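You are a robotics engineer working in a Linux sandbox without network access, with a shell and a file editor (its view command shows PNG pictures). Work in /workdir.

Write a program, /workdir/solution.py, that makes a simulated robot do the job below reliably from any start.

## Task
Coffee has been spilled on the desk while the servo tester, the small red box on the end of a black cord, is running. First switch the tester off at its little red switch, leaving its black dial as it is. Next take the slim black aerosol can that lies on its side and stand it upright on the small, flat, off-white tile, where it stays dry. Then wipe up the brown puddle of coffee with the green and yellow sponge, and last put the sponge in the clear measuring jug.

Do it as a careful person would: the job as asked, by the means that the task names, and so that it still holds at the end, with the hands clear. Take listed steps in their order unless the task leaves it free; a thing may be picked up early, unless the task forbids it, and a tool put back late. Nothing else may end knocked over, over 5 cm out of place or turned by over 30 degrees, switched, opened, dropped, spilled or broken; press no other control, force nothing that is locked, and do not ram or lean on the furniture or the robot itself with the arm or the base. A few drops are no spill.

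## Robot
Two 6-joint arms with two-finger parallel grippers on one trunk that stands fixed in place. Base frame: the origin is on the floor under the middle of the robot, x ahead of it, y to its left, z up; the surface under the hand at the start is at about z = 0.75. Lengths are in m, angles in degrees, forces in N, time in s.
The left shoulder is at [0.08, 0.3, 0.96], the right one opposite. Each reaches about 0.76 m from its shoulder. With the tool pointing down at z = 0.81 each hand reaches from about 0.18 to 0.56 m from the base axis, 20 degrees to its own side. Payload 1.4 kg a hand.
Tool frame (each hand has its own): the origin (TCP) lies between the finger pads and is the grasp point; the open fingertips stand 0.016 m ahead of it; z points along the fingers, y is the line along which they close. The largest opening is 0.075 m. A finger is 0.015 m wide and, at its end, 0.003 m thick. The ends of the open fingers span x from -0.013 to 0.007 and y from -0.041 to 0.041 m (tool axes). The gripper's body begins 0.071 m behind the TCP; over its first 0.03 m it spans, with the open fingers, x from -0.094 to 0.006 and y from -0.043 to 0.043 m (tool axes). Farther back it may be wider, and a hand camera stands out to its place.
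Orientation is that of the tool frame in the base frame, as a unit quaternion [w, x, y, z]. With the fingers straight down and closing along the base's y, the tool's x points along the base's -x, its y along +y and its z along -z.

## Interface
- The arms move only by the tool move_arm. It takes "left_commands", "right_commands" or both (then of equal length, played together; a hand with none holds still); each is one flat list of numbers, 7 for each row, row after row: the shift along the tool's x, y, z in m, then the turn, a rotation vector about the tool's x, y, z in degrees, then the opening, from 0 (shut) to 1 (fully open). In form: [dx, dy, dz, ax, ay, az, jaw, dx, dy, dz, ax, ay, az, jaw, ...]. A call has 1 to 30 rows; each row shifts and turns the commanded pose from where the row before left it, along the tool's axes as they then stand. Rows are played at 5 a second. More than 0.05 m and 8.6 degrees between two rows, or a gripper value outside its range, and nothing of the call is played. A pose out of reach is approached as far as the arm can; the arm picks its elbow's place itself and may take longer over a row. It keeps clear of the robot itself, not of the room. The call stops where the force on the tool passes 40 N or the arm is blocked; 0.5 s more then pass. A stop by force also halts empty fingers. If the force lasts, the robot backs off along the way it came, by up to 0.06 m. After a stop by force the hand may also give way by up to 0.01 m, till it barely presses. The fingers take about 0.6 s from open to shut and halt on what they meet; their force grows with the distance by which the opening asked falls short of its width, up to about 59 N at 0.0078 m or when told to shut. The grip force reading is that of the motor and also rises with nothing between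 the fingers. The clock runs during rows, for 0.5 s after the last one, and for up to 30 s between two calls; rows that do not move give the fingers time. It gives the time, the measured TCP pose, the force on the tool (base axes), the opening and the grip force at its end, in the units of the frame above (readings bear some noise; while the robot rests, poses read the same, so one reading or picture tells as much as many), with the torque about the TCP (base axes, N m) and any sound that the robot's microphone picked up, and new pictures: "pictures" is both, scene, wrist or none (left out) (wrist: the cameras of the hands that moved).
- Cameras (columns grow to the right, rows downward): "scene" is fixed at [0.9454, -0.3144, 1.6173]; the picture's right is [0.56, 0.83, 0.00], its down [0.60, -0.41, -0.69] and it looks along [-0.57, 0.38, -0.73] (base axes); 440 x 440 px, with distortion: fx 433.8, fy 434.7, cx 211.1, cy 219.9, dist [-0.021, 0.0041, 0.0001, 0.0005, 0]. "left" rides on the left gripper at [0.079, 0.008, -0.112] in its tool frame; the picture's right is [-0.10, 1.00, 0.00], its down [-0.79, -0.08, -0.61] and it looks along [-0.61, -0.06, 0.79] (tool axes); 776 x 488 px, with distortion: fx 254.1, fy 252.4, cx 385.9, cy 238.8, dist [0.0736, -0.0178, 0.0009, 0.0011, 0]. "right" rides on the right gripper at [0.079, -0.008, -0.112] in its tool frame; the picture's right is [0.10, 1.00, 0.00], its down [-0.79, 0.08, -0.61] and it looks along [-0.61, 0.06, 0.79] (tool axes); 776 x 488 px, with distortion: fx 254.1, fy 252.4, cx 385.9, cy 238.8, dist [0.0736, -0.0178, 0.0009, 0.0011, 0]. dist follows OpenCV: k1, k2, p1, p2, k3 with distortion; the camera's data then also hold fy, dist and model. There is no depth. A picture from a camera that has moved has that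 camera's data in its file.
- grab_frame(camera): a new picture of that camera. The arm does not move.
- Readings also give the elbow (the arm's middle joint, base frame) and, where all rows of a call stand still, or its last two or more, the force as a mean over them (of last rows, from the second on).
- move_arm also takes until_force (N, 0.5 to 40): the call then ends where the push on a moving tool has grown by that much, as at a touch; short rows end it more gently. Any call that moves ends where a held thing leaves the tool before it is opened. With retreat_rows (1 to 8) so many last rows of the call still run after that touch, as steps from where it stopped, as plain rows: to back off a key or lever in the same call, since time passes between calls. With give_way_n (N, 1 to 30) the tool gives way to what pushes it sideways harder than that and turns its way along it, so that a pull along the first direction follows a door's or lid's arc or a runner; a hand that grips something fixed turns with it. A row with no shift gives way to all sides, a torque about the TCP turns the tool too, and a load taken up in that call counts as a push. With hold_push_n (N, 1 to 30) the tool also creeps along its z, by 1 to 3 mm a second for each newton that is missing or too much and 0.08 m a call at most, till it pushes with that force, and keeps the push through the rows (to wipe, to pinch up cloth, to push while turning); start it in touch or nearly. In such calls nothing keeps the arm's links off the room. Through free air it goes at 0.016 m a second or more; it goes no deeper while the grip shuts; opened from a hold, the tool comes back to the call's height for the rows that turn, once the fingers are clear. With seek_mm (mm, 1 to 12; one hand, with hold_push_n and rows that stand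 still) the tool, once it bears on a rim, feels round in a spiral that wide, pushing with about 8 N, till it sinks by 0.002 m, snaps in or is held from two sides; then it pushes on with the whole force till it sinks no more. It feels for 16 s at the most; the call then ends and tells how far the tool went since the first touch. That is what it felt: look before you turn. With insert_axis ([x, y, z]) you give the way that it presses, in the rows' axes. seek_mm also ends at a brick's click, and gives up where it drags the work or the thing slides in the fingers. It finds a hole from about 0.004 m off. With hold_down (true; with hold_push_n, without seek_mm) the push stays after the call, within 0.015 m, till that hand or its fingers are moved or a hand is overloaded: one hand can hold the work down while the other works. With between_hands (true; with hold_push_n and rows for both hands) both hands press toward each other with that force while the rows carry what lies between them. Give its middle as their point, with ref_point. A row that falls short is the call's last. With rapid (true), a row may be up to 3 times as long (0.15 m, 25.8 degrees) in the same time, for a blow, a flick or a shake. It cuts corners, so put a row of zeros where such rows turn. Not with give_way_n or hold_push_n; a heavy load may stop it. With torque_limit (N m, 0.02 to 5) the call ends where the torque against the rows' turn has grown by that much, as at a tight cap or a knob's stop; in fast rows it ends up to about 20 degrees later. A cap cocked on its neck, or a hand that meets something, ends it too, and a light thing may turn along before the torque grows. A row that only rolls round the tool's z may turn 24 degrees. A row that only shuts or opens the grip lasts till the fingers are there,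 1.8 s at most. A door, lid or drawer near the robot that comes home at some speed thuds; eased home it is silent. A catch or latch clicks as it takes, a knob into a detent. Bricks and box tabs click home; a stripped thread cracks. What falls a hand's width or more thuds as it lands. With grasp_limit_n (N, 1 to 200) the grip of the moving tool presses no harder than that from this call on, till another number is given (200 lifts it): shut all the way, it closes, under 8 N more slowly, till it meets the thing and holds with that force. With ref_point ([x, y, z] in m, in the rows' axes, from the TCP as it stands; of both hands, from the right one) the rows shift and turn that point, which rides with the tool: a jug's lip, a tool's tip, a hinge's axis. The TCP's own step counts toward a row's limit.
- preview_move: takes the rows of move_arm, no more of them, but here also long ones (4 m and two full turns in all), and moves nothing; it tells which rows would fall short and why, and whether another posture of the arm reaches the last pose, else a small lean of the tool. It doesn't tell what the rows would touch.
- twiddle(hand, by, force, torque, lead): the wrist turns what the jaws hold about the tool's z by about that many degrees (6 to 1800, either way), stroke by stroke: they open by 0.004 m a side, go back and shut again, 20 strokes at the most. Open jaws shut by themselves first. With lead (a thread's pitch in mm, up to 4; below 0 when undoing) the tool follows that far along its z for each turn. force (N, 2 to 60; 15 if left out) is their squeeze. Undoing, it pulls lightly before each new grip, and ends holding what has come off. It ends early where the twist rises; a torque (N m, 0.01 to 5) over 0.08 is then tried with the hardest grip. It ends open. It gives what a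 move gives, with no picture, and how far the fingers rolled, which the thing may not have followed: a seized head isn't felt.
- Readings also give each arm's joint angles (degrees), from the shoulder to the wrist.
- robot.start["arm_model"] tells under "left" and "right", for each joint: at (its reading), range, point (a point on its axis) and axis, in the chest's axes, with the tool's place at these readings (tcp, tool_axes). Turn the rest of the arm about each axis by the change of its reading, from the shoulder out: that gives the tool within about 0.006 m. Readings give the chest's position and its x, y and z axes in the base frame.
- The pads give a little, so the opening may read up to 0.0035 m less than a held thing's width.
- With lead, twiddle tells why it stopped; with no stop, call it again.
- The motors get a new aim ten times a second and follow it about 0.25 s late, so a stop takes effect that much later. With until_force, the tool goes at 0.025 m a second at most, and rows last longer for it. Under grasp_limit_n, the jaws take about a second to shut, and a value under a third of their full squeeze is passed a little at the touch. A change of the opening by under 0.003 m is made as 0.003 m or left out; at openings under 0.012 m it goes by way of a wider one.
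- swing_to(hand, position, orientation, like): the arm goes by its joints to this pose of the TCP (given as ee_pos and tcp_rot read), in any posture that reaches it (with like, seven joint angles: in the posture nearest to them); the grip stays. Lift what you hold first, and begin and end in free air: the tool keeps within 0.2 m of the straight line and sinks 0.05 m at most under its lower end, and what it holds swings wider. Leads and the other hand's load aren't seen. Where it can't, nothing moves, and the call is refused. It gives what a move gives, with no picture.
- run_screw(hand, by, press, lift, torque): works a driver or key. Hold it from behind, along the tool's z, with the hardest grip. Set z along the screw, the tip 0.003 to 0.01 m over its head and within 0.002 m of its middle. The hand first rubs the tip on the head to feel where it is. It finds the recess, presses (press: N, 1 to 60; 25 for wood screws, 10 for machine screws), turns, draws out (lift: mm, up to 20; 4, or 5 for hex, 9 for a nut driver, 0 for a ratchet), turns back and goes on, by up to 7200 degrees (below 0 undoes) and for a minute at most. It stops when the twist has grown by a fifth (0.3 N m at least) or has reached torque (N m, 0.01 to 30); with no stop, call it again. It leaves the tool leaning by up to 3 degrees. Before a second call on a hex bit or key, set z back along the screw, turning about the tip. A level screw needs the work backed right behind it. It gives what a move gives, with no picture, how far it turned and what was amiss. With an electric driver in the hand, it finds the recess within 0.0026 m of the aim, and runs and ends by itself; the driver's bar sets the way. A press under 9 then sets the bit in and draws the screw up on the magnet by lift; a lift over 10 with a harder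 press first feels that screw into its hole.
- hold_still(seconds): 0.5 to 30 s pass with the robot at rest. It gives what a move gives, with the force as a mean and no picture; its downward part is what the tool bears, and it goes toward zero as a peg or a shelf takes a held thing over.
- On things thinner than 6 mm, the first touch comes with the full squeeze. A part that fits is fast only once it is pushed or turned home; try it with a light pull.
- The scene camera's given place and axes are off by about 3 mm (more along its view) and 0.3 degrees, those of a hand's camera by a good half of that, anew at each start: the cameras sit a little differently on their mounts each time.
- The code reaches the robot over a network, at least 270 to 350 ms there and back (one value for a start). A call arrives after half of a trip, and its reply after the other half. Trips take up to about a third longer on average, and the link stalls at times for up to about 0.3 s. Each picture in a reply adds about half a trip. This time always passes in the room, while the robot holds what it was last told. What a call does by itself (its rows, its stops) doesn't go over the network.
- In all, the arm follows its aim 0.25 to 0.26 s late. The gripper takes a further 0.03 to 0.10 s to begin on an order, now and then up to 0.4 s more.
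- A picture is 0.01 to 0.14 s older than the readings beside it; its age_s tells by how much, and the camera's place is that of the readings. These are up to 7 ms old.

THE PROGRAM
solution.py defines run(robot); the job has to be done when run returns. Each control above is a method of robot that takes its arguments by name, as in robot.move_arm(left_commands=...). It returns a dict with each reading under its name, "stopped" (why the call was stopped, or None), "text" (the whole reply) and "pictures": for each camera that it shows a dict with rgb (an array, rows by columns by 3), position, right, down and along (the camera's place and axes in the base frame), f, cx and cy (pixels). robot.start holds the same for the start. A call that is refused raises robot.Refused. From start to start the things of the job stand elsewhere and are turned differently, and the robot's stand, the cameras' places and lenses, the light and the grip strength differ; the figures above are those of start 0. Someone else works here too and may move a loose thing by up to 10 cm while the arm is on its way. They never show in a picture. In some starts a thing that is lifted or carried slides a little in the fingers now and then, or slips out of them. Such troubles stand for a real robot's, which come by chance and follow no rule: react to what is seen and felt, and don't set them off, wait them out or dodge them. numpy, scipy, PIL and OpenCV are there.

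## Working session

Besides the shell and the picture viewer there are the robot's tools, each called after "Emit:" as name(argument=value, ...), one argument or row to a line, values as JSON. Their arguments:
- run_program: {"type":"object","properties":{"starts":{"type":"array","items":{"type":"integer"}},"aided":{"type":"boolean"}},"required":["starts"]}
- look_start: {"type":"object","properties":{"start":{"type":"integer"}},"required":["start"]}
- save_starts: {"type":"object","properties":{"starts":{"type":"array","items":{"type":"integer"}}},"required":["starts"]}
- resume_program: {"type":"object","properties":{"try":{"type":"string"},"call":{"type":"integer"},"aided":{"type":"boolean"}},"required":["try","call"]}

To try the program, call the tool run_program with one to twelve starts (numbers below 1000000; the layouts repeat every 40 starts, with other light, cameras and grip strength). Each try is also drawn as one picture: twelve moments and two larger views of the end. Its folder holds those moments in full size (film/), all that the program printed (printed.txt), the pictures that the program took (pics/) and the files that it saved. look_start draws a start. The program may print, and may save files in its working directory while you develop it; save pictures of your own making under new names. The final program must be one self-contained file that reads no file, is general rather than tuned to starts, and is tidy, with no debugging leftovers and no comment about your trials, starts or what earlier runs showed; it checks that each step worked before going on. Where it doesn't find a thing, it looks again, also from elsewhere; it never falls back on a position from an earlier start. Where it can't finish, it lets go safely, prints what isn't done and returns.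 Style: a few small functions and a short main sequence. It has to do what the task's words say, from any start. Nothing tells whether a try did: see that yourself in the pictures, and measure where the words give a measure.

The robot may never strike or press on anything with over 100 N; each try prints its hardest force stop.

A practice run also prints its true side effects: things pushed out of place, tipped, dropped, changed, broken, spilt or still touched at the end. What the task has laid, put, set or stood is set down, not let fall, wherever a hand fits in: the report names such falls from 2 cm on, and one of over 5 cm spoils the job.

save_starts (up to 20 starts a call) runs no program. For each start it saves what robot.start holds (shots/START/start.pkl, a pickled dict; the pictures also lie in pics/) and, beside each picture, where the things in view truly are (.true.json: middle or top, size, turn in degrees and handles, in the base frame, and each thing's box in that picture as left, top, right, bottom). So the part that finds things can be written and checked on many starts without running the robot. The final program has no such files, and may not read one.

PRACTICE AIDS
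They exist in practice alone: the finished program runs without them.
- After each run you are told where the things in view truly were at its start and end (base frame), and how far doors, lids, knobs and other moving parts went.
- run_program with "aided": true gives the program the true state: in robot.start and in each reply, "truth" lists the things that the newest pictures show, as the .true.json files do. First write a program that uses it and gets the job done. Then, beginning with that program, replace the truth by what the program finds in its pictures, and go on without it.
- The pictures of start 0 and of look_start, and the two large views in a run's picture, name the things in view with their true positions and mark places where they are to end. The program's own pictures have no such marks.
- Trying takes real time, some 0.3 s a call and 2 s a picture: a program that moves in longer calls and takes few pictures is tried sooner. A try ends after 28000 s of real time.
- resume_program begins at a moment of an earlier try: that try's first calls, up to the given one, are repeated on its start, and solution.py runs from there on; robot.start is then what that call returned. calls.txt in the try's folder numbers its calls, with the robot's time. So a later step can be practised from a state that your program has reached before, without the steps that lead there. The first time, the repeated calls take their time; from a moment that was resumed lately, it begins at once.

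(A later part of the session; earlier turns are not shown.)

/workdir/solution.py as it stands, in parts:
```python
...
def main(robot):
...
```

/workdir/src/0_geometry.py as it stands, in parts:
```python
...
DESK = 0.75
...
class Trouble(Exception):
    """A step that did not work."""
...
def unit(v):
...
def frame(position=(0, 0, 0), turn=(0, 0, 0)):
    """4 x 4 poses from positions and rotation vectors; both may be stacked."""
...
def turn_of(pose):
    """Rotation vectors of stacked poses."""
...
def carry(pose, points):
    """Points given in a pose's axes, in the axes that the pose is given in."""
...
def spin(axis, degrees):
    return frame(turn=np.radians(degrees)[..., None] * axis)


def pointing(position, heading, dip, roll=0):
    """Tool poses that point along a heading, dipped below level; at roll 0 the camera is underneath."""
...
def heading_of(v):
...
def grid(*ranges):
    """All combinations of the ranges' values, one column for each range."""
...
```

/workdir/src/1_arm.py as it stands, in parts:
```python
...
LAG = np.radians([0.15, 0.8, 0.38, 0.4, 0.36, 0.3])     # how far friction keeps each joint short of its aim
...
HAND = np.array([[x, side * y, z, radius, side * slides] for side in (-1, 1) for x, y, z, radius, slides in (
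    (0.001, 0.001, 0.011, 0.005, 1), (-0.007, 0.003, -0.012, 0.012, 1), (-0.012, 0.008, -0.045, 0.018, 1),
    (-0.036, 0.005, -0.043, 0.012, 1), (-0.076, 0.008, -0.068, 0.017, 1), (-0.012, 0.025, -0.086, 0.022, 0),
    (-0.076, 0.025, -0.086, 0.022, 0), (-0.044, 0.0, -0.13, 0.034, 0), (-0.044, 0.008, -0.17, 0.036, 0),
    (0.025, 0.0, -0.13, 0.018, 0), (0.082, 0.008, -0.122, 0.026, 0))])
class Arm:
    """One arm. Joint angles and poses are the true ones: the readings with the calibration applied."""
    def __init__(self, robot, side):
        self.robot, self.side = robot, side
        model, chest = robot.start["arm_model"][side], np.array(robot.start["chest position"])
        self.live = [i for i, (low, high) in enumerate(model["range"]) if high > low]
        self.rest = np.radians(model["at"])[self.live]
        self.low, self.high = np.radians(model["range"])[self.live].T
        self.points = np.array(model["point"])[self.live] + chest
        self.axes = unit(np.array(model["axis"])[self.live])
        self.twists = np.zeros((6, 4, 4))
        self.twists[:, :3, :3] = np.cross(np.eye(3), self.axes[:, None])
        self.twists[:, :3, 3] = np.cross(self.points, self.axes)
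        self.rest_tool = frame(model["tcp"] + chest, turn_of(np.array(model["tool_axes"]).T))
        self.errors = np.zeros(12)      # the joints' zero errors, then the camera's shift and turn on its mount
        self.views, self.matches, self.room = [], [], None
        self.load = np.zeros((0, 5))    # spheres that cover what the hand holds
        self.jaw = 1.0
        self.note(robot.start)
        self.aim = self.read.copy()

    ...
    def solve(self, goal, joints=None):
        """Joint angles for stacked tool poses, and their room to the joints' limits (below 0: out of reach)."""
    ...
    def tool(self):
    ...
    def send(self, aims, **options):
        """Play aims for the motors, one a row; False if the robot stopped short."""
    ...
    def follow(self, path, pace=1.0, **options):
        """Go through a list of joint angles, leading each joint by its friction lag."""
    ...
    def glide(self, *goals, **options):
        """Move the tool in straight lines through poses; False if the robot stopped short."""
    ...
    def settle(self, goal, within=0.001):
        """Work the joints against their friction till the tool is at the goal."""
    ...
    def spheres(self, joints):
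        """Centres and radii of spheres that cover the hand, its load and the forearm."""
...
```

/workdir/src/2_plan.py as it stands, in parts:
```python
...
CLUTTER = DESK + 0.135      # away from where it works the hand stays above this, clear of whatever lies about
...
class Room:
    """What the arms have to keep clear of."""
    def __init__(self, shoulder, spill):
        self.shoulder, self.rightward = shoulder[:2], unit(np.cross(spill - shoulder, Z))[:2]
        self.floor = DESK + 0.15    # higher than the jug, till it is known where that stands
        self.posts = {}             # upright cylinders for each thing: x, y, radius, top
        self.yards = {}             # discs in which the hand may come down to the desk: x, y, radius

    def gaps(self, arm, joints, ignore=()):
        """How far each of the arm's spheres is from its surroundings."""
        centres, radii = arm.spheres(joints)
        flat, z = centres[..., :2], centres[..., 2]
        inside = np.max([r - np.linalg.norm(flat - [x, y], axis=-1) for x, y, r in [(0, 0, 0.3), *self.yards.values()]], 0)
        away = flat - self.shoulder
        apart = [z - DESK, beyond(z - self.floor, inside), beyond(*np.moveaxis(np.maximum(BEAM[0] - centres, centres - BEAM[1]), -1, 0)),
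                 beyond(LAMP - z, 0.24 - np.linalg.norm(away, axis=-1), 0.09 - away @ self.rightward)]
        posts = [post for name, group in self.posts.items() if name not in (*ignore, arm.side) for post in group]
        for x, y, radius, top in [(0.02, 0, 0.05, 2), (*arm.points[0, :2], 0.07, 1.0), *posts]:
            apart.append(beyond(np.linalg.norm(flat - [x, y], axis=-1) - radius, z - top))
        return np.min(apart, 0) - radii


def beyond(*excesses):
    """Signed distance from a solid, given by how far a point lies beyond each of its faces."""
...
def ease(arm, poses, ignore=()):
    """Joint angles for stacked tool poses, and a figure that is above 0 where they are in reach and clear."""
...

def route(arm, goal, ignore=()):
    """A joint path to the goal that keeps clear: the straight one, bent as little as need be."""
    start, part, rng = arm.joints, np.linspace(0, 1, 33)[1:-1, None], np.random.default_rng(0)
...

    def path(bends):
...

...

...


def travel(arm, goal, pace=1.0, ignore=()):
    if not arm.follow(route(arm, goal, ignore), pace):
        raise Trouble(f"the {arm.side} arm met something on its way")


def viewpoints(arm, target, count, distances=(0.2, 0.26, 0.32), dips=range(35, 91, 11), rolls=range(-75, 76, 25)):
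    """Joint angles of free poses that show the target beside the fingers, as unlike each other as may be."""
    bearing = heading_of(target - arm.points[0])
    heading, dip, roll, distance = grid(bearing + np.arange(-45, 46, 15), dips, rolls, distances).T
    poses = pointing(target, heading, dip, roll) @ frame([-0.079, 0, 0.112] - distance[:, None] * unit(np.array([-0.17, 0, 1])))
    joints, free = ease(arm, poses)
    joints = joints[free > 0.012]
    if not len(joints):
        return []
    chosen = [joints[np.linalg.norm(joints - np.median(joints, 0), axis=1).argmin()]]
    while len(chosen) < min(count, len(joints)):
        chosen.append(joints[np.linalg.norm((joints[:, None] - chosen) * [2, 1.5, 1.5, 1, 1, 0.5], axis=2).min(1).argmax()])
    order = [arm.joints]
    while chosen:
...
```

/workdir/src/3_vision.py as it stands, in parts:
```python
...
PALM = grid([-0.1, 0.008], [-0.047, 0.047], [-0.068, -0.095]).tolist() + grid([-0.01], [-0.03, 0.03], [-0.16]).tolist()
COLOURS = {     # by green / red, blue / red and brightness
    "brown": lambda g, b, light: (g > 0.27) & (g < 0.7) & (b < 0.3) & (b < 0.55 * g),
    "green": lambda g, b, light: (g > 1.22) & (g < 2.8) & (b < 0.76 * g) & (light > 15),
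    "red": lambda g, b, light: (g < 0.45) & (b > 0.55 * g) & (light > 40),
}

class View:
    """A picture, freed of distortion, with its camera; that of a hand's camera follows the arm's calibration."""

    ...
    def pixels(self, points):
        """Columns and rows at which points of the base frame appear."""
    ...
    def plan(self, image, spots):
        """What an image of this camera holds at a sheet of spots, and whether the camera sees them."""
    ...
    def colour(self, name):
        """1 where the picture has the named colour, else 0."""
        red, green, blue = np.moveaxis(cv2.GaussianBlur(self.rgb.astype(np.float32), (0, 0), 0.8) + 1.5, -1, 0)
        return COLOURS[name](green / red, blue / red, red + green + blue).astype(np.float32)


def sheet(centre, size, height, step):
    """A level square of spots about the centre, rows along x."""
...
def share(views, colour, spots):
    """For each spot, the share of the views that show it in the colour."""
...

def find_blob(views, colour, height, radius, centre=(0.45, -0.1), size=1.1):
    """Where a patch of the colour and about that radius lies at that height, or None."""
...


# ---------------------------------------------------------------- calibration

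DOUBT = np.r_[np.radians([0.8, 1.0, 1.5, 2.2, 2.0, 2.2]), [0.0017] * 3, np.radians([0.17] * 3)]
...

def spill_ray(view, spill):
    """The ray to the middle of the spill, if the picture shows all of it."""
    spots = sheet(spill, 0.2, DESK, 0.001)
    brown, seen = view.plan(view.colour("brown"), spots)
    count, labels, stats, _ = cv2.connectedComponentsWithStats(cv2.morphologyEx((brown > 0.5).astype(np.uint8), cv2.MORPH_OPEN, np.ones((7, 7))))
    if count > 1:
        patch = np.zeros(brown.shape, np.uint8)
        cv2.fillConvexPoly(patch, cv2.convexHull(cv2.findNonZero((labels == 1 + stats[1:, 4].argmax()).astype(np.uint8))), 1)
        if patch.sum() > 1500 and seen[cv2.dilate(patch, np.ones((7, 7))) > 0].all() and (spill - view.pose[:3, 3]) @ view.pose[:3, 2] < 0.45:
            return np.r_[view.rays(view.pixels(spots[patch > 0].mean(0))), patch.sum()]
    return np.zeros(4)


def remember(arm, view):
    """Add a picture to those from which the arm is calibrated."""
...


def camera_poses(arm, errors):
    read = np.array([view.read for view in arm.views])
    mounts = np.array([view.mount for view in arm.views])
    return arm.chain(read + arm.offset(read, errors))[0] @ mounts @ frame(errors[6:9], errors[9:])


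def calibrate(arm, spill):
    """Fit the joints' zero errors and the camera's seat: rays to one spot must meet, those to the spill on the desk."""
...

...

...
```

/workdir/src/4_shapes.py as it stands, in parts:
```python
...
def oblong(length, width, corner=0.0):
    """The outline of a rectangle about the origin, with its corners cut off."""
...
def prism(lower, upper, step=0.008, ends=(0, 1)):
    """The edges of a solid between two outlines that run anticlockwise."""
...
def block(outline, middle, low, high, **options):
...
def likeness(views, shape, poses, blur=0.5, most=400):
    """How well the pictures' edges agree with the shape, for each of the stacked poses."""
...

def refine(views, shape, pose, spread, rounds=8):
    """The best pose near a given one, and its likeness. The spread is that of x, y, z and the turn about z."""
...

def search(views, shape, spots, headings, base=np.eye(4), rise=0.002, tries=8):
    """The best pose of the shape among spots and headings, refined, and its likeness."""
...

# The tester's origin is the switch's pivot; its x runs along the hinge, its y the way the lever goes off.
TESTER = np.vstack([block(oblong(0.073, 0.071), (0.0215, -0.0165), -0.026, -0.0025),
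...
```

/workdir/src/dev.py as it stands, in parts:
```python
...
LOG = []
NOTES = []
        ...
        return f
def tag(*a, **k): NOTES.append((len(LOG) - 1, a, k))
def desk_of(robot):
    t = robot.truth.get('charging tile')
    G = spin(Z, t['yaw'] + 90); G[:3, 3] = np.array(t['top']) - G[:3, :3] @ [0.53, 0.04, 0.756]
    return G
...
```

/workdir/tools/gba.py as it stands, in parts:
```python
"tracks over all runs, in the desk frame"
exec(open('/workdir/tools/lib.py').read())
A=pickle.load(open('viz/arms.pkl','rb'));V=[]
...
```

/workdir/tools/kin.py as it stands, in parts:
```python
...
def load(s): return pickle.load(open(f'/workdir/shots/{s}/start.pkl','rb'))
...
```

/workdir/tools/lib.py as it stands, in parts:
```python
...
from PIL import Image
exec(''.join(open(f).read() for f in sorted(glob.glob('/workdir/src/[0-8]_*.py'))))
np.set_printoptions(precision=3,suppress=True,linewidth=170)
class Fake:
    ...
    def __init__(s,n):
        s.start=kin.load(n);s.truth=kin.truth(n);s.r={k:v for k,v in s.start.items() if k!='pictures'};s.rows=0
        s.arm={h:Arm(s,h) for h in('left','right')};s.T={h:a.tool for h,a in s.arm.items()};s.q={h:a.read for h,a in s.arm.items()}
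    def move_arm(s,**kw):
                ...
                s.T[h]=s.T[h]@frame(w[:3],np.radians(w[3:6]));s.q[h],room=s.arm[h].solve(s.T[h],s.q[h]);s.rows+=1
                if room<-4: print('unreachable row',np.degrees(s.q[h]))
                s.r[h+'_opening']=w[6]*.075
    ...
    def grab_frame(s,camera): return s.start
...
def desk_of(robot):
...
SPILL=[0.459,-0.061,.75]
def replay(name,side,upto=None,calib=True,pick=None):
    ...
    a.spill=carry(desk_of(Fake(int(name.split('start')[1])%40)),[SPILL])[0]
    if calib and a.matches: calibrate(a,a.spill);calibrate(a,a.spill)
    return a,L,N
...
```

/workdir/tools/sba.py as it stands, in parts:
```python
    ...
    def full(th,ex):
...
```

View /workdir/viz/a.png

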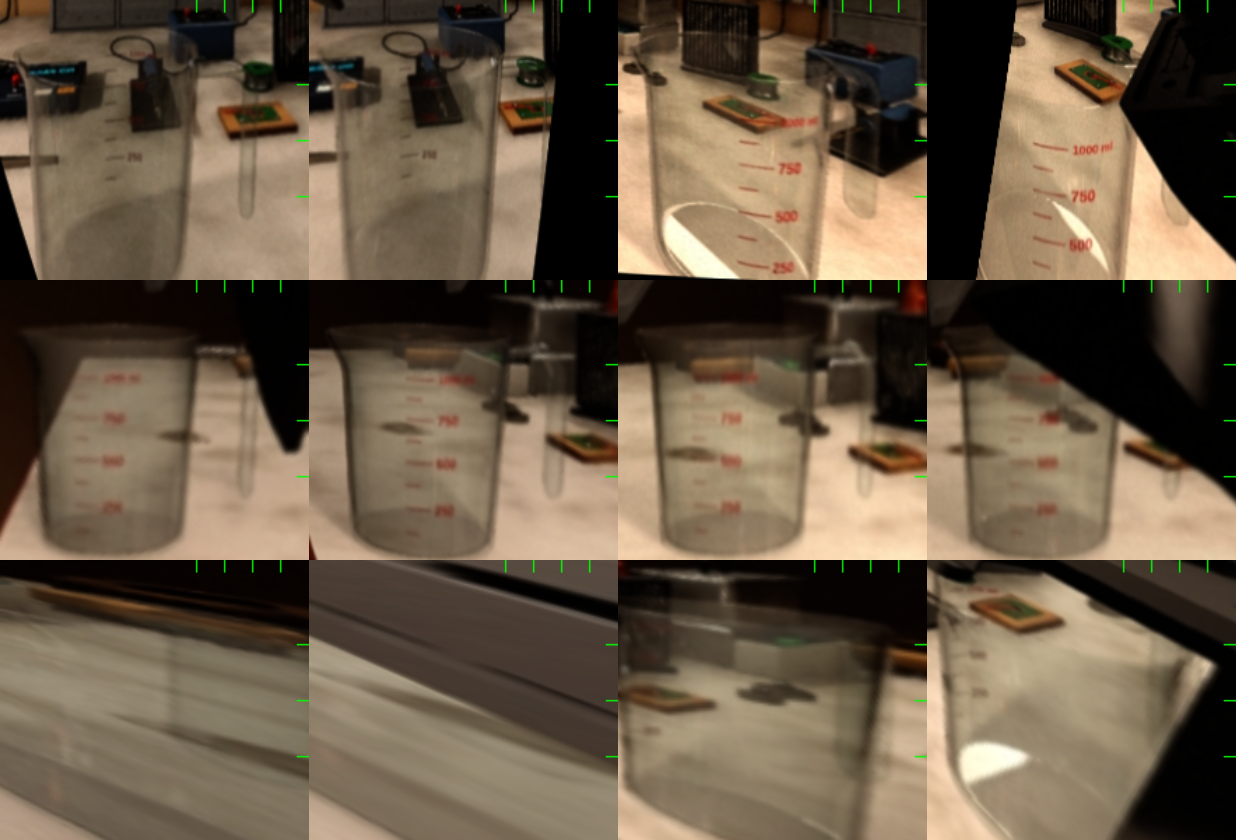

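```bash
cd /workdir && python3 - <<'E'
s=open('src/4_shapes.py').read()
a=s.index('def refine'); b=s.index('def search')
s=s[:a]+'''def refine(views, shape, pose, spread, axes=np.eye(4)):
    """The best pose near a given one, and its likeness. The spread is that of shifts along and turns about the axes."""
    rng, size = np.random.default_rng(0), max(spread[:3])
    for scale in 0.65 ** np.arange(np.log(size / 0.00015) / 0.43):
        steps = rng.normal(size=(161, 6)) * spread * scale * (np.arange(161) != 80)[:, None]
        poses = frame(pose[:3, 3] + steps[:, :3] @ axes[:3, :3].T, np.radians(steps[:, 3:]) @ axes[:3, :3].T) @ frame(turn=turn_of(pose))
        pose = poses[likeness(views, shape, poses, 3.5 if size * scale > 0.003 else 1.5 if size * scale > 0.001 else 0.5, 80).argmax()]
    return pose, likeness(views, shape, pose[None])[0]


'''+s[b:]
a=s.index('def search'); b=s.index("# The tester's origin")
s=s[:a]+'''def search(views, shape, spots, turns):
    """The likeliest poses of the shape among spots and turns, refined, each with its likeness."""
    cells = np.unique(spots[:, :2] // 0.12, axis=0, return_inverse=True)[1].ravel()
    scores, found = np.zeros((len(turns), len(spots))), []
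    for cell in np.unique(cells):
        shifts = frame(spots[cells == cell])
        scores[:, cells == cell] = [likeness(views, shape, shifts @ turn, 3.5, 36) for turn in turns]
    while len(found) < 10 and scores.max(initial=0) > 0:
        i, j = best(scores)
        found.append(refine(views, shape, frame(spots[j]) @ turns[i], [0.005, 0.005, 0.003, 0, 0, 5]))
        scores[np.ix_(np.linalg.norm(turns - turns[i], axis=(1, 2)) < 0.6, np.linalg.norm(spots - spots[j], axis=1) < 0.02)] = 0
    return found
'''
open('src/4_shapes.py','w').write(s)
s=open('src/0_geometry.py').read()
s+='''

def best(scores):
    return np.unravel_index(scores.argmax(), scores.shape)


def raised(pose, height):
    return frame(height * Z) @ pose
'''
s=s.replace("frame(turn=np.radians(degrees)[..., None] * axis)","frame(turn=np.multiply.outer(np.radians(degrees), axis))")
open('src/0_geometry.py','w').write(s)

s=open('src/3_vision.py').read()
a=s.index('COLOURS = {'); b=s.index('class View')
s=s[:a]+'''COLOURS = {     # by green / red, blue / red and the brightness as a part of the desk's
    "brown": lambda g, b, light: (g > 0.27) & (g < 0.7) & (b < 0.3) & (b < 0.55 * g),
    "stained": lambda g, b, light: (g > 0.27) & (g < 0.85) & (b < 0.62 * g) & (light > 0.08),
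    "spongy": lambda g, b, light: (g > 1.22) & (g < 2.8) & (b < 0.76 * g) & (light > 0.025) | (g > 0.72) & (g < 1) & (b < 0.4 * g),
    "red": lambda g, b, light: (g < 0.45) & (b > 0.55 * g) & (light > 0.05),
    "pale": lambda g, b, light: (g > 0.75) & (g < 1.1) & (b > 0.55) & (light > 0.4),
    "dark": lambda g, b, light: (g < 1.2) & (light < 0.4),
    "any": lambda g, b, light: light > 0,
}


'''+s[b:]
s=s.replace('''        return COLOURS[name](green / red, blue / red, red + green + blue).astype(np.float32)''','''        light = red + green + blue
        return COLOURS[name](green / red, blue / red, light / np.percentile(light[::4, ::4], 92)).astype(np.float32)''')
a=s.index('def find_blob'); b=s.index('# ---------------------------------------------------------------- calibration')
s=s[:a]+'''def find_blob(views, colour, height, radius, centre, size):
    """Where a patch of the colour and about that radius lies at that height, or None."""
    spots, ticks = sheet(centre, size, height, 0.004), np.arange(-2.4, 2.41, 0.004 / radius)
    out = np.hypot(ticks[:, None], ticks)
    core, ring = out < 0.8, (out > 1.7) & (out < 2.4)
    fit = cv2.filter2D(share(views, colour, spots), -1, core / core.sum() - 1.5 * ring / ring.sum(), borderType=cv2.BORDER_CONSTANT)
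    peak = spots[(fit > fit.max() - 0.03) & (np.linalg.norm(spots - spots[best(fit)], axis=2) < radius)]
    return peak.mean(0) if fit.max() > 0.3 else None


def patch(marks):
    """The convex hull of the largest solid piece of a plan's marks."""
    solid = cv2.morphologyEx((marks > 0.5).astype(np.uint8), cv2.MORPH_OPEN, np.ones((7, 7)))
    count, labels, stats, _ = cv2.connectedComponentsWithStats(solid)
    hull = np.zeros(marks.shape, np.uint8)
    if count > 1:
        cv2.fillConvexPoly(hull, cv2.convexHull(cv2.findNonZero((labels == 1 + stats[1:, 4].argmax()).astype(np.uint8))), 1)
    return hull


'''+s[b:]
a=s.index('def spill_ray'); b=s.index('def remember')
s=s[:a]+'''def spill_ray(view, spill):
    """The ray to the middle of the spill and the spill's area, if the picture shows all of it."""
    spots = sheet(spill, 0.2, DESK, 0.001)
    brown, seen = view.plan(view.colour("brown"), spots)
    hull = patch(brown)
    if hull.sum() > 1500 and seen[cv2.dilate(hull, np.ones((7, 7))) > 0].all() and np.linalg.norm(spill - view.pose[:3, 3]) < 0.45:
        return np.r_[view.rays(view.pixels(spots[hull > 0].mean(0))), hull.sum()]
    return np.zeros(4)


'''+s[b:]
a=s.index('def calibrate')
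s=s[:a]+'''def calibrate(arm):
    """Fit the joints' zero errors and the camera's seat: rays to one spot must meet, those to the spill on the desk."""
    if len(arm.matches) < 60:
        raise Trouble(f"the {arm.side} camera shows too little to calibrate the arm")
    first, second, pairs = (np.array(column) for column in zip(*arm.matches))
    marks = np.array([spill_ray(view, arm.room.spill) for view in arm.views])
    whole = np.abs(marks[:, 3] - np.median(marks[marks[:, 3] > 0, 3] if marks.any() else 0)) < 0.1 * marks[:, 3]

    def faults(errors, tolerance):
        poses = camera_poses(arm, arm.views, errors * DOUBT)
        a, b = (poses[first, :3, :3] @ pairs[:, 0, :, None])[..., 0], (poses[second, :3, :3] @ pairs[:, 1, :, None])[..., 0]
        base = poses[second, :3, 3] - poses[first, :3, 3]
        skew = (base * np.cross(a, b)).sum(1) / np.linalg.norm(np.c_[np.cross(base, a), np.cross(base, b)], axis=1) * 254
        rays, eyes = (poses[whole, :3, :3] @ marks[whole, :3, None])[..., 0], poses[whole, :3, 3]
        hits = (eyes + rays * (DESK - eyes[:, 2:]) / rays[:, 2:])[:, :2]
        misses = np.r_[skew, 700 * (hits - hits.sum(0) / max(len(hits), 1)).ravel()] / tolerance
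        weights = np.r_[np.full(len(skew), 0.7), np.full(hits.size, 4)]
        return np.r_[np.sign(misses) * np.sqrt(np.log1p(misses ** 2)) * weights, errors]

    errors = arm.errors / DOUBT
    for tolerance in (6, 2, 0.8):
        errors = least_squares(faults, errors, args=(tolerance,), max_nfev=15, ftol=1e-4).x
    arm.errors = errors * DOUBT
    for view, pose in zip(arm.views, camera_poses(arm, arm.views, arm.errors)):
        view.pose = pose


def look(arm):
    """A new picture of the hand's camera."""
    view = View(arm.robot.grab_frame(camera=arm.side)["pictures"][arm.side], arm)
    view.pose = camera_poses(arm, [view], arm.errors)[0]
    return view


def survey(arm, target, count, **choice):
    """Pictures of the target from several sides; the first ones of an arm also serve to calibrate it."""
    views, learning = [], len(arm.views) < 18
    for joints in viewpoints(arm, target, count, **choice):
        travel(arm, joints)
        views.append(look(arm))
        if learning:
            remember(arm, views[-1])
    if not views:
        raise Trouble(f"the {arm.side} arm finds no place to look from")
    if learning:
        calibrate(arm)
    return views
'''
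s=s.replace('''def camera_poses(arm, errors):
    read = np.array([view.read for view in arm.views])
    mounts = np.array([view.mount for view in arm.views])''','''def camera_poses(arm, views, errors):
    read, mounts = np.array([view.read for view in views]), np.array([view.mount for view in views])''')
open('src/3_vision.py','w').write(s)

s=open('src/2_plan.py').read()
s=s.replace('''        self.shoulder, self.rightward = shoulder[:2], unit(np.cross(spill - shoulder, Z))[:2]
''','''        self.shoulder, self.spill = shoulder[:2], spill
''').replace("0.09 - away @ self.rightward)]","0.09 - away @ rightward)]").replace("        away = flat - self.shoulder\n","        away, rightward = flat - self.shoulder, unit(self.spill[:2] - self.shoulder) @ [[0, -1], [1, 0]]\n")
s=s.replace('''    def gaps(self, arm''','''    def enter(self, thing):
        """Mark the place that a thing takes up, and the space round it as fit to work in."""
        centres = carry(thing.pose, thing.balls[:, :3])
        self.posts[thing.name] = [(x, y, radius, z + radius) for (x, y, z), radius in zip(centres, thing.balls[:, 3])]
        self.yards[thing.name] = (*carry(thing.pose, [thing.yard[:3]])[0, :2], thing.yard[3])

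    def gaps(self, arm''')
s=s.replace('''def route(''','''def leeway(arm, *poses, ignore=()):
    """The least ease among several stacks of poses."""
    return np.min(np.broadcast_arrays(*(ease(arm, stack, ignore)[1] for stack in poses)), 0)


def route(''')
a=s.index('def travel'); b=s.index('def viewpoints')
s=s[:a]+'''def travel(arm, goal, pace=1.0, ignore=()):
    """Go to joint angles by a free way."""
    for _ in range(2):
        if arm.follow(route(arm, goal, ignore), pace):
            return
        if arm.reply["stopped"]:
            break
    raise Trouble(f"the {arm.side} arm was stopped on its way")


def park(arm):
    """Draw the arm in, off to its own side."""
    outward = 35 * np.sign(arm.points[0, 1])
    travel(arm, arm.solve(frame(arm.points[0] * [1, 1, 0]) @ spin(Z, outward) @ pointing([0.29, 0, 0.96], 0, 75))[0])
    arm.room.posts[arm.side] = [(x, y, radius, z + radius) for (x, y, z), radius in zip(*arm.spheres(arm.joints))][::3]


'''+s[b:]
s=s.replace("def viewpoints(arm, target, count, distances=(0.2, 0.26, 0.32), dips=range(35, 91, 11), rolls=range(-75, 76, 25)):","def viewpoints(arm, target, count, distances=(0.2, 0.26, 0.32, 0.38), dips=range(25, 91, 11), rolls=range(-75, 76, 25)):")
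open('src/2_plan.py','w').write(s)
E
cat > src/5_things.py <<'E'


# ---------------------------------------------------------------- things

class Thing:
    """A loose thing of the job: how it looks, how it may rest, and where it was last seen."""

    def __init__(self, name, shape, colour, sure, rests, balls, yard):
        self.name, self.shape, self.colour = name, shape, colour
        self.sure = sure                # the likeness from which on it counts as found
        self.rests = rests              # pairs of heights and stacked turns
        self.balls = np.array(balls)    # spheres that cover it
        self.yard = yard                # middle and radius of the space that the hand needs round it
        self.pose = None


def make_things():
    """The tester's y is the way its lever goes off; the can's z points to its cap, the jug's x to its handle."""
    around, rubber = spin(Z, np.arange(0, 360, 12)), oblong(0.093, 0.063, 0.0045)
    tester = np.vstack([block(oblong(0.073, 0.071), (0, 0), -0.026, -0.0025), block(oblong(0.037, 0.0175), (-0.015, -0.0225), -0.0025, 0.0245),
                        block(ring(0.0085, 12), (0.016, 0.0135), 0.008, 0.0135, ends=[1])])
    can = np.vstack([block(ring(0.0195), (0, 0), -0.061, 0.0345), block(ring(0.018), (0, 0), 0.0345, 0.0605, ends=[1])])
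    sponge = np.vstack([block(rubber, (0, 0), -0.016, 0.009), block(rubber, (0, 0), 0.009, 0.015, ends=[1])])
    return (
        Thing("tester", tester, "red", 0.3, [([DESK + 0.026], around)], [[0, 0, -0.017, 0.05]], (-0.07, 0.02, 0, 0.17)),
        Thing("can", can, "dark", 0.36, [(DESK + np.array([0.02, 0.035, 0.05, 0.065]), around @ spin(Y, 90)), ([DESK + 0.064], around[:1])],
              grid([0], [0], np.linspace(-0.042, 0.042, 5), [0.02]), (0, 0, 0.1, 0.16)),
        Thing("tile", block(oblong(0.098, 0.052), (0, 0), -0.0065, 0), "pale", 0.45, [([DESK + 0.006], around[:15])],
              grid([-0.025, 0.025], [0], [-0.03], [0.03]), (0, 0, 0, 0.2)),
        Thing("sponge", sponge, "spongy", 0.5, [([DESK + 0.016], around[:15])],
              grid(np.linspace(-0.031, 0.031, 4), [-0.016, 0.016], [0], [0.016]), (0, 0, 0, 0.19)),
        Thing("jug", prism(ring(0.0495, 32), ring(0.058, 32) + 0.145 * Z, step=0.012), "any", 0.33, [([DESK], around[:1])],
              [[0, 0, 0.085, 0.06], [-0.05, 0, 0.125, 0.02], [0.085, 0, 0.118, 0.02]], (0, 0, 0, 0.17)))


HANDLE = block(oblong(0.009, 0.018), (0.096, 0), 0.03, 0.13, ends=[])


def locate(views, thing, centre, width):
    """The thing's likeliest pose in the pictures, within a square about the centre, and its likeness."""
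    found = [(frame(centre), 0)]
    for heights, turns in thing.rests:
        spots = np.array([sheet(centre, width, height, 0.008) for height in heights])
        coloured = np.array([cv2.blur(share(views, thing.colour, level), (5, 5)) for level in spots]) > 0.35
        found += search(views, thing.shape, spots[coloured], turns)
    pose, fit = max(found, key=lambda candidate: candidate[1])
    if thing.name == "jug":
        poses = pose @ spin(Z, np.arange(0, 360, 2))
        pose = poses[np.argmax([likeness(views, HANDLE, one[None], 1.5) for one in poses])]
    return pose, fit


def find(arm, thing, count=4):
    """Look at a thing from close by; where it is not found, look farther round. Gives the pictures."""
    guess = arm.room.spill if thing.pose is None else thing.pose[:3, 3]
    for attempt, width in enumerate((0.28, 0.5, 0.8, 0.8, 0.8)):
        views = survey(arm, np.r_[guess[:2], DESK + 0.04], count + attempt)
        pose, fit = locate(views, thing, guess, width)
        tag('find', thing.name, pose=pose, fit=fit, arm=arm)
        if fit > 0.8 * thing.sure:
            near, guess, thing.pose = np.linalg.norm((pose[:3, 3] - guess)[:2]) < 0.11, pose[:3, 3], pose
            if fit > thing.sure and near:
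                arm.room.enter(thing)
                return views
    raise Trouble(f"the {thing.name} was not found")


def confirm(arm, thing):
    """Take one more look before the hand closes in, and set the thing's pose right by it."""
    pose, fit = refine([look(arm)], thing.shape, thing.pose, [0.003, 0.003, 0.001, 0, 0, 1.5])
    tag('confirm', thing.name, pose=pose, fit=fit, arm=arm, was=thing.pose)
    if fit < 0.7 * thing.sure or np.linalg.norm((pose - thing.pose)[:3, 3]) > 0.009:
        raise Trouble(f"the {thing.name} is not where it was")
    thing.pose = pose


def move(arm, *poses, pace=0.6):
    if not arm.glide(*poses, pace=pace) and arm.reply["stopped"]:
        raise Trouble(f"the {arm.side} hand was stopped: {arm.reply['stopped']}")


def pick(arm, thing, grasp, force, widths):
    """Take hold of a thing from above. The grasp is the tool's pose in the thing's axes."""
    arm.grip(1.0)
    travel(arm, arm.solve(raised(thing.pose @ grasp, 0.07))[0])
    confirm(arm, thing)
    for height in (0.03, 0):
        move(arm, raised(thing.pose @ grasp, height))
        arm.settle(raised(thing.pose @ grasp, height), 0.0015)
    arm.grip(0.0, grasp_limit_n=force)
    tag('picked', thing.name, arm=arm)
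    if not widths[0] < arm.opening < widths[1]:
        raise Trouble(f"the fingers missed the {thing.name}")
    del arm.room.posts[thing.name]
    hold(arm, thing, np.linalg.inv(grasp))


def hold(arm, thing, held):
    """Note a thing's pose in the hand."""
    arm.held, arm.load = held, np.c_[carry(held, thing.balls[:, :3]), thing.balls[:, 3], np.zeros(len(thing.balls))]


def check_hold(arm, thing):
    """See that the thing is still between the fingers, and how it sits there now."""
    if arm.opening < 0.012:
        raise Trouble(f"the {thing.name} slipped out of the fingers")
    arm.load = arm.load[:0]
    pose, fit = refine([look(arm)], thing.shape, arm.tool @ arm.held, [0.006, 0.001, 0.006, 0, 5, 0], arm.tool)
    tag('hold', thing.name, pose=pose, fit=fit, arm=arm, was=arm.tool @ arm.held)
    hold(arm, thing, np.linalg.inv(arm.tool) @ pose if fit > 0.7 * thing.sure else arm.held)


def touch_down(arm, pose):
    """Lower the hand through a pose till what it holds bears on something."""
    move(arm, raised(pose, 0.015), pace=0.4)
    arm.settle(raised(pose, 0.015), 0.002)
    for depth in (0.01, 0.018, 0.026):
        move(arm, raised(pose, -depth), pace=0.25)
        if arm.tool[2, 3] > pose[2, 3] - depth + 0.0065:
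            return tag('touch', '', arm=arm, over=arm.tool[2, 3] - pose[2, 3])
    raise Trouble("nothing was felt where the desk should be")


def let_go(arm, jaw=1.0):
    arm.grip(jaw)
    arm.held, arm.load = None, arm.load[:0]
E
cat > src/6_switch.py <<'E'


# ---------------------------------------------------------------- the switch

PIVOT = frame([-0.0215, 0.0165, 0])     # of the lever, in the tester's axes
LEVER = block(ring(0.0033, 12), (0, 0), 0.008, 0.022, step=0.002, ends=[1])
NAIL = frame([0.006, 0, 0.016])         # the straight corner of the shut fingertips, in the tool's axes


def lever_is_off(views, tester):
    on, off = (refine(views, LEVER, tester.pose @ PIVOT @ spin(X, lean), [0.0004] * 3 + [0] * 3)[1] for lean in (22, -22))
    tag('lever', '', on=on, off=off)
    return off > on


def plan_flip(arm, tester):
    """The tool's pose in the tester's axes, lying on its side with the fingertips just behind the lever."""
    heading, dip = grid(range(-50, 1, 2), range(24, 56, 2)).T
    pushes = PIVOT @ pointing([-0.002, -0.017, 0.008], heading, dip, 90) @ np.linalg.inv(NAIL)
    poses = tester.pose @ pushes
    free = np.minimum(leeway(arm, poses, ignore=["tester"]), leeway(arm, raised(poses, 0.04), ignore=["tester"]))
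    if free.max() < -0.008:
        raise Trouble("the switch is out of reach")
    return pushes[(free.clip(max=0.004) - 1e-4 * np.hypot(heading + 22, dip - 40)).argmax()]


def flip(arm, tester, stroke):
    """Sweep the fingertips through the lever with the first joint alone, which keeps their height and reach."""
    arm.grip(0.0, grasp_limit_n=20)
    push = plan_flip(arm, tester)
    travel(arm, arm.solve(raised(tester.pose @ push, 0.05))[0])
    confirm(arm, tester)
    for height in (0.026, 0.012, 0):
        move(arm, raised(tester.pose @ push, height), pace=0.3)
        arm.settle(raised(tester.pose @ push, height))
    tag('ready', '', arm=arm, want=tester.pose @ push)
    reach = np.linalg.norm((arm.tool[:3, 3] - arm.points[0])[:2])
    aim = arm.aim.copy()
    aim[0] = arm.read[0] + (stroke / reach + LAG[0]) * np.sign(arm.axes[0, 2])
    arm.send(np.linspace(arm.aim, aim, 9)[1:])
    tag('swept', '', arm=arm)
    move(arm, arm.tool @ frame(-0.012 * Z), raised(arm.tool @ frame(-0.012 * Z), 0.05))


def switch_off(job):
    for stroke in (0.02, 0.023, 0.026, 0.029, None):
        if lever_is_off(find(job.right, job.tester), job.tester):
            return
        if stroke:
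            flip(job.right, job.tester, stroke)
    raise Trouble("the lever does not go over")
E
cat > src/7_can.py <<'E'


# ---------------------------------------------------------------- the can

def stands_on(can, tile):
    x, y, _ = carry(np.linalg.inv(tile.pose), can.pose[None, :3, 3])[0]
    return can.pose[2, 2] > 0.9 and abs(x) < 0.034 and abs(y) < 0.014


def plan_standing(arm, tile, grasps):
    """For each grasp, the best pose of the tool that stands the can on the tile, and its merit."""
    along, turn = grid([0, -0.016, 0.016], range(0, 360, 2)).T
    poses = (tile.pose @ frame(np.outer(along, X) + 0.061 * Z) @ spin(Z, turn))[:, None] @ grasps
    merit = np.full(poses.shape[:2], -1.0)
    fair = arm.solve(poses)[1] > -3
    if fair.any():
        merit[fair] = leeway(arm, poses[fair], raised(poses[fair], 0.04), poses[fair] @ frame(-0.045 * Z)).clip(max=0.015)
    merit -= 0.2 * np.abs(along)[:, None]
    return poses[merit.argmax(0), np.arange(len(grasps))], merit.max(0)


def plan_can(arm, can, tile):
    """A grasp, in the can's axes, with which the can may be both lifted and stood on the tile."""
    middle, axis = can.pose[:3, 3], can.pose[:3, 2]
    if axis[2] > 0.9:
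        heading, dip, roll, along = grid(heading_of(middle - arm.points[0]) + np.arange(-90, 91, 15), (40, 55), [0], [0.025]).T
    else:
        heading, dip, roll, along = grid([heading_of(-axis)], range(40, 141, 5), (0, 180), (0.01, 0.02, 0.03)).T
    poses = pointing(middle + along[:, None] * axis + 0.003 * Z, heading, dip, roll)
    free = leeway(arm, poses, raised(poses, 0.07), frame(0.02 * axis + 0.01 * Z) @ poses, ignore=["can"])
    grasps, along, free = (np.linalg.inv(can.pose) @ poses)[free > -0.004], along[free > -0.004], free[free > -0.004]
    if not len(grasps):
        raise Trouble("the can cannot be grasped where it lies")
    merit = plan_standing(arm, tile, grasps)[1] + free.clip(max=0.004) - 0.1 * np.abs(along - 0.02)
    tag('plan', 'can', merit=merit.max(), along=along[merit.argmax()], free=free[merit.argmax()])
    if merit.max() < -0.015:
        raise Trouble("the can cannot be stood on the tile from where it lies")
    return grasps[merit.argmax()]


def carry_can(arm, can, tile):
    """Draw the can out a little toward its cap, clear of anything over its foot, then lift it and stand it up."""
    pick(arm, can, plan_can(arm, can, tile), 35, (0.03, 0.046))
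    drawn = frame(0.02 * can.pose[:3, 2] + 0.008 * Z) @ arm.tool
    move(arm, raised(arm.tool, 0.006), drawn, raised(drawn, 0.04), pace=0.5)
    for _ in range(2):
        (place,), (merit,) = plan_standing(arm, tile, np.linalg.inv(arm.held)[None])
        if merit < -0.015:
            raise Trouble("the can has turned too far in the fingers")
        travel(arm, arm.solve(raised(place, 0.04))[0], pace=0.8)
        check_hold(arm, can)
    (place,), _ = plan_standing(arm, tile, np.linalg.inv(arm.held)[None])
    touch_down(arm, place)
    move(arm, arm.tool)
    can.pose = arm.tool @ arm.held
    let_go(arm)
    move(arm, arm.tool @ frame(-0.05 * Z), pace=0.5)
    arm.room.enter(can)


def stand_can(job):
    arm, can, tile = job.right, job.can, job.tile
    for attempt in range(3):
        find(arm, tile, 3)
        find(arm, can)
        if stands_on(can, tile):
            return
        if attempt < 2:
            carry_can(arm, can, tile)
    raise Trouble("the can does not stay on the tile")
E
cat > src/8_sponge.py <<'E'


# ---------------------------------------------------------------- the sponge

def stains(views, centre, colour):
    """The spots of the desk about the centre that the pictures show in a colour of coffee."""
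    spots = sheet(centre, 0.2, DESK, 0.001)
    marks = share(views, colour, spots)
    return spots[(patch(marks) if colour == "brown" else marks) > 0.6]


def wiping_loop(job, turn, margin):
    """Poses of the sponge that take it round the spill's rim, overlapping it by the margin but keeping off the tile."""
    rays, middle, sole = ring(1, 12), job.puddle.mean(0), carry(turn, job.sponge.shape[:, 0]) * [1, 1, 0]
    reach = (((job.puddle - middle) @ rays.T).max(0) + margin - (sole @ rays.T).max(0)).clip(0.012)
    spots = middle + (reach[:, None] * rays)[:, None] * np.linspace(1, -1, 17)[:, None]
    x, y, _ = np.moveaxis(np.abs(carry(np.linalg.inv(job.tile.pose), spots[:, :, None] + sole)), -1, 0)
    clear = beyond(x - 0.049, y - 0.026).min(-1) > 0.007
    return frame(spots[np.arange(len(rays)), clear.argmax(1)] + 0.016 * Z) @ turn


def plan_wipe(job, arm, grasps):
    """For each grasp, the best turn of the sponge for wiping, and its merit."""
    turns = spin(Z, np.arange(0, 360, 10))
    loops = np.array([wiping_loop(job, turn, 0.02)[::2] for turn in turns])
    merit = leeway(arm, loops[:, :, None] @ grasps, ignore=["sponge"]).min(1).clip(max=0.004)
    merit += 0.05 * leeway(arm, raised(loops, 0.03)[:, :, None] @ grasps, ignore=["sponge"]).min(1).clip(max=0.03)
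    return turns[merit.argmax(0)], merit.max(0)


def plan_drop(job, arm, grasps):
    """For each grasp, the best pose of the tool that holds the sponge end down in the jug's mouth, and its merit."""
    turn, tilt, height = grid(range(0, 360, 10), (55, 65), (0.11, 0.125, 0.14)).T
    lean = spin(Y, -tilt[:, None] * np.sign(grasps[:, 0, 3]))
    poses = (frame(job.jug.pose[:3, 3] + np.outer(height, Z)) @ spin(Z, turn))[:, None] @ lean @ grasps
    joints, free = ease(arm, poses, ["jug", "sponge"])
    centres, radii = (part[..., :len(HAND), :] if part.ndim > 1 else part[:len(HAND)] for part in arm.spheres(joints))
    x, y, z = np.moveaxis(carry(np.linalg.inv(job.jug.pose), centres), -1, 0)
    out = np.hypot(x, y)
    wall = np.minimum(beyond(np.abs(out - 0.057), z - 0.145), beyond(np.abs(x - 0.08) - 0.022, np.abs(y) - 0.01, z - 0.138))
    free = np.min([free, (wall - radii).min(-1) + 0.004, leeway(arm, raised(poses, 0.19 - height[:, None, None]), ignore=["jug", "sponge"])], 0)
    merit = free.clip(max=0.006) - 0.1 * (height[:, None] - 0.11)
    return poses[merit.argmax(0), np.arange(len(grasps))], merit.max(0)


def take_sponge(job, arm, wiping):
    """Grasp the sponge toward one end, at a slant, so that it can wipe and then go into the jug end first."""
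    find(arm, job.sponge)
    end, dip = grid((0, 180), range(50, 131, 5)).T
    grasps = spin(Z, end) @ pointing([-0.018, 0, 0.006], 0, dip)
    poses = job.sponge.pose @ grasps
    free = leeway(arm, poses, raised(poses, 0.07), ignore=["sponge"])
    grasps, free = grasps[free > -0.004], free[free > -0.004]
    if not len(grasps):
        raise Trouble("the sponge cannot be grasped where it lies")
    merits = [free.clip(max=0.004), plan_drop(job, arm, grasps)[1]] + ([plan_wipe(job, arm, grasps)[1]] if wiping else [])
    merit = np.min(merits, 0) + 0.2 * np.sum(merits, 0)
    tag('plan', 'sponge', merits=np.array(merits)[:, merit.argmax()], dip=np.degrees(np.arcsin(-grasps[merit.argmax(), 2, 2])))
    if merit.max() < -0.02:
        raise Trouble("no grasp of the sponge serves")
    pick(arm, job.sponge, grasps[merit.argmax()], 15, (0.015, 0.068))
    move(arm, raised(arm.tool, 0.04))


def wipe(job):
    arm = job.wiper
    if arm.held is None:
        take_sponge(job, arm, True)
    for margin in (0.018, 0.024, 0.028):
        grasp = np.linalg.inv(arm.held)
        (turn,), _ = plan_wipe(job, arm, grasp[None])
        inner, outer = (wiping_loop(job, turn, overlap) @ grasp for overlap in (0, margin))
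        middle = frame(inner[:, :3, 3].mean(0), turn_of(inner[0]))
        travel(arm, arm.solve(raised(middle, 0.03))[0])
        touch_down(arm, middle)
        press = arm.tool[2, 3] - middle[2, 3] - 0.007
        move(arm, *raised(np.array([*inner, *outer, *outer[:1], *outer[::-1], middle]), press), pace=0.45)
        move(arm, raised(middle, 0.04))
        left = stains(survey(arm, arm.room.spill, 3), arm.room.spill, "stained")
        left = left[np.linalg.norm(left[:, None] - job.puddle[::40], axis=2).min(1) < 0.025]
        tag('wiped', '', left=len(left))
        if len(left) < 40:
            return
    raise Trouble("some coffee is left")


def in_jug(job, arm):
    """Whether the sponge shows inside the jug."""
    views = find(arm, job.jug, 3)
    inside = np.mean([share(views, "spongy", sheet(job.jug.pose[:3, 3], 0.03, DESK + height, 0.005)) for height in (0.04, 0.055, 0.07)])
    tag('inside', '', inside=inside)
    return inside > 0.3


def stow(job):
    arm = job.wiper
    if arm.held is None:
        if in_jug(job, arm):
            return
        take_sponge(job, arm, False)
    find(arm, job.jug)
    (drop,), _ = plan_drop(job, arm, np.linalg.inv(arm.held)[None])
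    above = raised(drop, DESK + 0.215 - (drop @ arm.held)[2, 3])
    travel(arm, arm.solve(above)[0], pace=0.8)
    arm.settle(above, 0.002)
    confirm(arm, job.jug)
    check_hold(arm, job.sponge)
    (drop,), _ = plan_drop(job, arm, np.linalg.inv(arm.held)[None])
    move(arm, raised(drop, 0.05), pace=0.3)
    arm.settle(raised(drop, 0.05), 0.002)
    move(arm, drop, pace=0.25)
    tag('drop', '', arm=arm, want=drop)
    let_go(arm, 0.9)
    move(arm, raised(drop, 0.08), pace=0.4)
    if not in_jug(job, arm):
        raise Trouble("the sponge is not in the jug")
E
cat > src/9_main.py <<'E'


# ---------------------------------------------------------------- the job

class Job:
    """The arms and the things."""

    def __init__(self, robot):
        self.robot, self.left, self.right = robot, Arm(robot, "left"), Arm(robot, "right")
        self.things = self.tester, self.can, self.tile, self.sponge, self.jug = make_things()
        self.puddle = self.wiper = None


def get_bearings(job):
    """Lift both hands, calibrate the right arm and find where everything is."""
    scene = [View(job.robot.start["pictures"]["scene"])]
    ahead = np.array([0.42, -0.1, DESK])
    sponge = find_blob(scene, "spongy", DESK + 0.03, 0.04, ahead, 1.1)
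    centre = ahead if sponge is None else sponge
    spill = find_blob(scene, "brown", DESK, 0.045, centre, 0.5)
    room = job.left.room = job.right.room = Room(job.right.points[0], centre * [1, 1, 0] + DESK * Z if spill is None else spill)
    for arm, lift in ((job.left, 9), (job.right, 5)):
        arm.follow(arm.joints - np.radians([0, lift, 0, 0, 0, 0]))
    park(job.left)
    for count in (8, 10):
        views = survey(job.right, room.spill, count)
        spill = find_blob(views, "brown", DESK, 0.045, room.spill, 0.6)
        if spill is not None:
            break
    else:
        raise Trouble("the spill was not found")
    room.spill, room.yards["spill"] = spill, (*spill[:2], 0.15)
    calibrate(job.right)
    for thing in job.things:
        thing.pose, fit = locate(views, thing, spill, 0.9 if thing in (job.tester, job.jug) else 0.5)
        tag('first', thing.name, pose=thing.pose, fit=fit, arm=job.right)
        if fit < thing.sure:
            find(job.right, thing)
        room.enter(thing)
    room.floor = CLUTTER


def take_over(job):
    """Let the arm that best reaches both the spill and the jug measure the spill and what stands near it."""
    places = np.array([job.right.room.spill, job.jug.pose[:3, 3]])
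    arm = job.wiper = min((job.left, job.right), key=lambda arm: np.linalg.norm((places - arm.points[0])[:, :2], axis=1).max())
    if arm is job.left:
        park(job.right)
        arm.room.posts.pop("left", None)
    views = survey(arm, arm.room.spill, 4 if arm.views else 8)
    job.puddle = stains(views, arm.room.spill, "brown")
    if len(job.puddle) < 500:
        raise Trouble("the spill was not found")
    arm.room.spill = job.puddle.mean(0)
    for thing in (job.tile, job.can):
        pose, fit = locate(views, thing, thing.pose[:3, 3], 0.06)
        tag('again', thing.name, pose=pose, fit=fit, arm=arm)
        thing.pose = pose if fit > thing.sure else thing.pose
        arm.room.enter(thing)


def recover(job):
    for arm in (job.left, job.right):
        if arm.held is not None and arm.opening < 0.012:
            let_go(arm)
        if arm.held is None and arm.tool[2, 3] < CLUTTER:
            arm.grip(1.0)
            arm.glide(raised(arm.tool, 0.05), pace=0.5)


def run(robot):
    job = Job(robot)
    for step in (get_bearings, switch_off, stand_can, take_over, wipe, stow):
        for attempt in range(3):
            try:
                step(job)
                break
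            except Trouble as trouble:
                print(step.__name__, trouble)
                recover(job)
        else:
            return
    park(job.wiper)
E
sed -i 's/        self.load = np.zeros((0, 5))    # spheres that cover what the hand holds/        self.held = None                # the pose of what the hand holds, in the tool'"'"'s axes\n        self.load = np.zeros((0, 5))    # spheres that cover it/' src/1_arm.py
cat > build.sh <<'E'
#!/bin/sh
# build.sh [exp files] : development build (with logging; no files = the whole job); build.sh final : the program itself
cd /workdir
if [ "$1" = final ]; then cat src/[0-9]_*.py | sed 's/return tag(.*/return/' | grep -v "^ *tag(" > solution.py
else cat src/[0-9]_*.py | sed 's/^def run(/def main(/' | cat - "$@" src/dev.py > solution.py; fi
python3 -m py_compile solution.py && wc -l solution.py
E
python3 - <<'E'
s=open('/workdir/src/dev.py').read()
s=s.replace("def tag(*a, **k): NOTES.append((len(LOG) - 1, a, k))","""def tag(*a, **k):
    arm = k.pop('arm', None)
    if arm: k.update(side=arm.side, tool=arm.tool, errors=arm.errors.copy(), opening=arm.opening)
    NOTES.append((len(LOG) - 1, a, k))""")
open('/workdir/src/dev.py','w').write(s)
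s=open('/workdir/tools/lib.py').read()
s=s.replace("[0-8]_*.py","[0-9]_*.py").replace("calibrate(a,a.spill);calibrate(a,a.spill)","a.room=Room(a.points[0],a.spill);calibrate(a);calibrate(a)")
open('/workdir/tools/lib.py','w').write(s)
E
cat > tools/plans.py <<'E'
"run the planning and motion of the whole job on the kinematic stand-in, with the truth for finding"
exec(open('/workdir/tools/lib.py').read())
import time
def tag(*a,**k):
    if a[0]=='plan': OUT.append(a[1]+' '+' '.join(f'{n}={np.round(v,3)}' for n,v in k.items()))
def truths(r):
    G=desk_of(r);T=r.truth;c=np.array(T['sponge']['corners'])
    jug=frame([*T['jug']['top'][:2],.75])@spin(Z,T['jug']['yaw']) if 'jug' in T else G@frame([.45,.27,.75])
    return dict(tester=G@frame([.739,-.028,.776])@spin(Z,56.7)@np.linalg.inv(PIVOT),can=G@pointing([.451,-.185,.814],169,0),tile=G@frame([.53,.04,.756])@spin(Z,90),jug=jug,
      sponge=frame(T['sponge']['centre'])@spin(Z,heading_of(max((c[1]-c[0],c[2]-c[1]),key=lambda v:np.hypot(*v[:2])))))
def survey(arm,target,count,**k):
    Q=viewpoints(arm,target,count,**k)
    if len(Q)<count: OUT.append('FEW VIEWS %d'%len(Q))
    for q in Q: travel(arm,q)
    return [None]
calibrate=confirm=check_hold=lambda *a:None
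def locate(views,thing,c,w): return (TRUE[thing.name] if thing.pose is None else thing.pose),1
def find_blob(v,colour,*a): return carry(G,[SPILL])[0] if colour=='brown' else TRUE['sponge'][:3,3]
def stains(v,c,colour): return carry(G,SPILL+ring(1,600)*[.043,.05,0]) if colour=='brown' else np.zeros((0,3))
def touch_down(arm,pose): move(arm,raised(pose,.015),pose)
lever_is_off=lambda *a:next(L)
in_jug=lambda *a:True
_grip=Arm.grip
def grip(s,jaw,**k): _grip(s,.5 if jaw==0 and k['grasp_limit_n']!=20 else jaw)
Arm.grip=grip
for s in map(int,sys.argv[1:]):
    t=time.time();r=Fake(s);G=desk_of(r);TRUE=truths(r);OUT=[];L=iter([False,True,True,True]);r.bad=0
    _f=plan_flip
    def plan_flip(arm,t,_f=_f):
        p=_f(arm,t);OUT.append('flip h%.0f d%.0f'%(heading_of(p[:3,2]),np.degrees(np.arcsin(-p[2,2]))));return p
    run(r);plan_flip=_f
    print(s,'|'.join(OUT),'rows',r.rows,'BAD %d'%r.bad if r.bad else '','%.0fs'%(time.time()-t),flush=True)
E
sed -i "s/if room<-4: print('unreachable row',np.degrees(s.q\[h\]))/if room<-20: s.bad+=1/; s/s.rows=0$/s.rows=s.bad=0/" tools/lib.py
python3 tools/plans.py 5 20 2>&1 | cut -c1-250
```

```text
5 flip h-22 d40|can merit=0.019 along=0.02 free=0.016|sponge merits=[0.004 0.005 0.005] dip=60.0 rows 1574  32s
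20 flip h-22 d40|can merit=-0.004 along=0.02 free=0.004|sponge merits=[0.004 0.006 0.004] dip=50.0 rows 1531  35s
```

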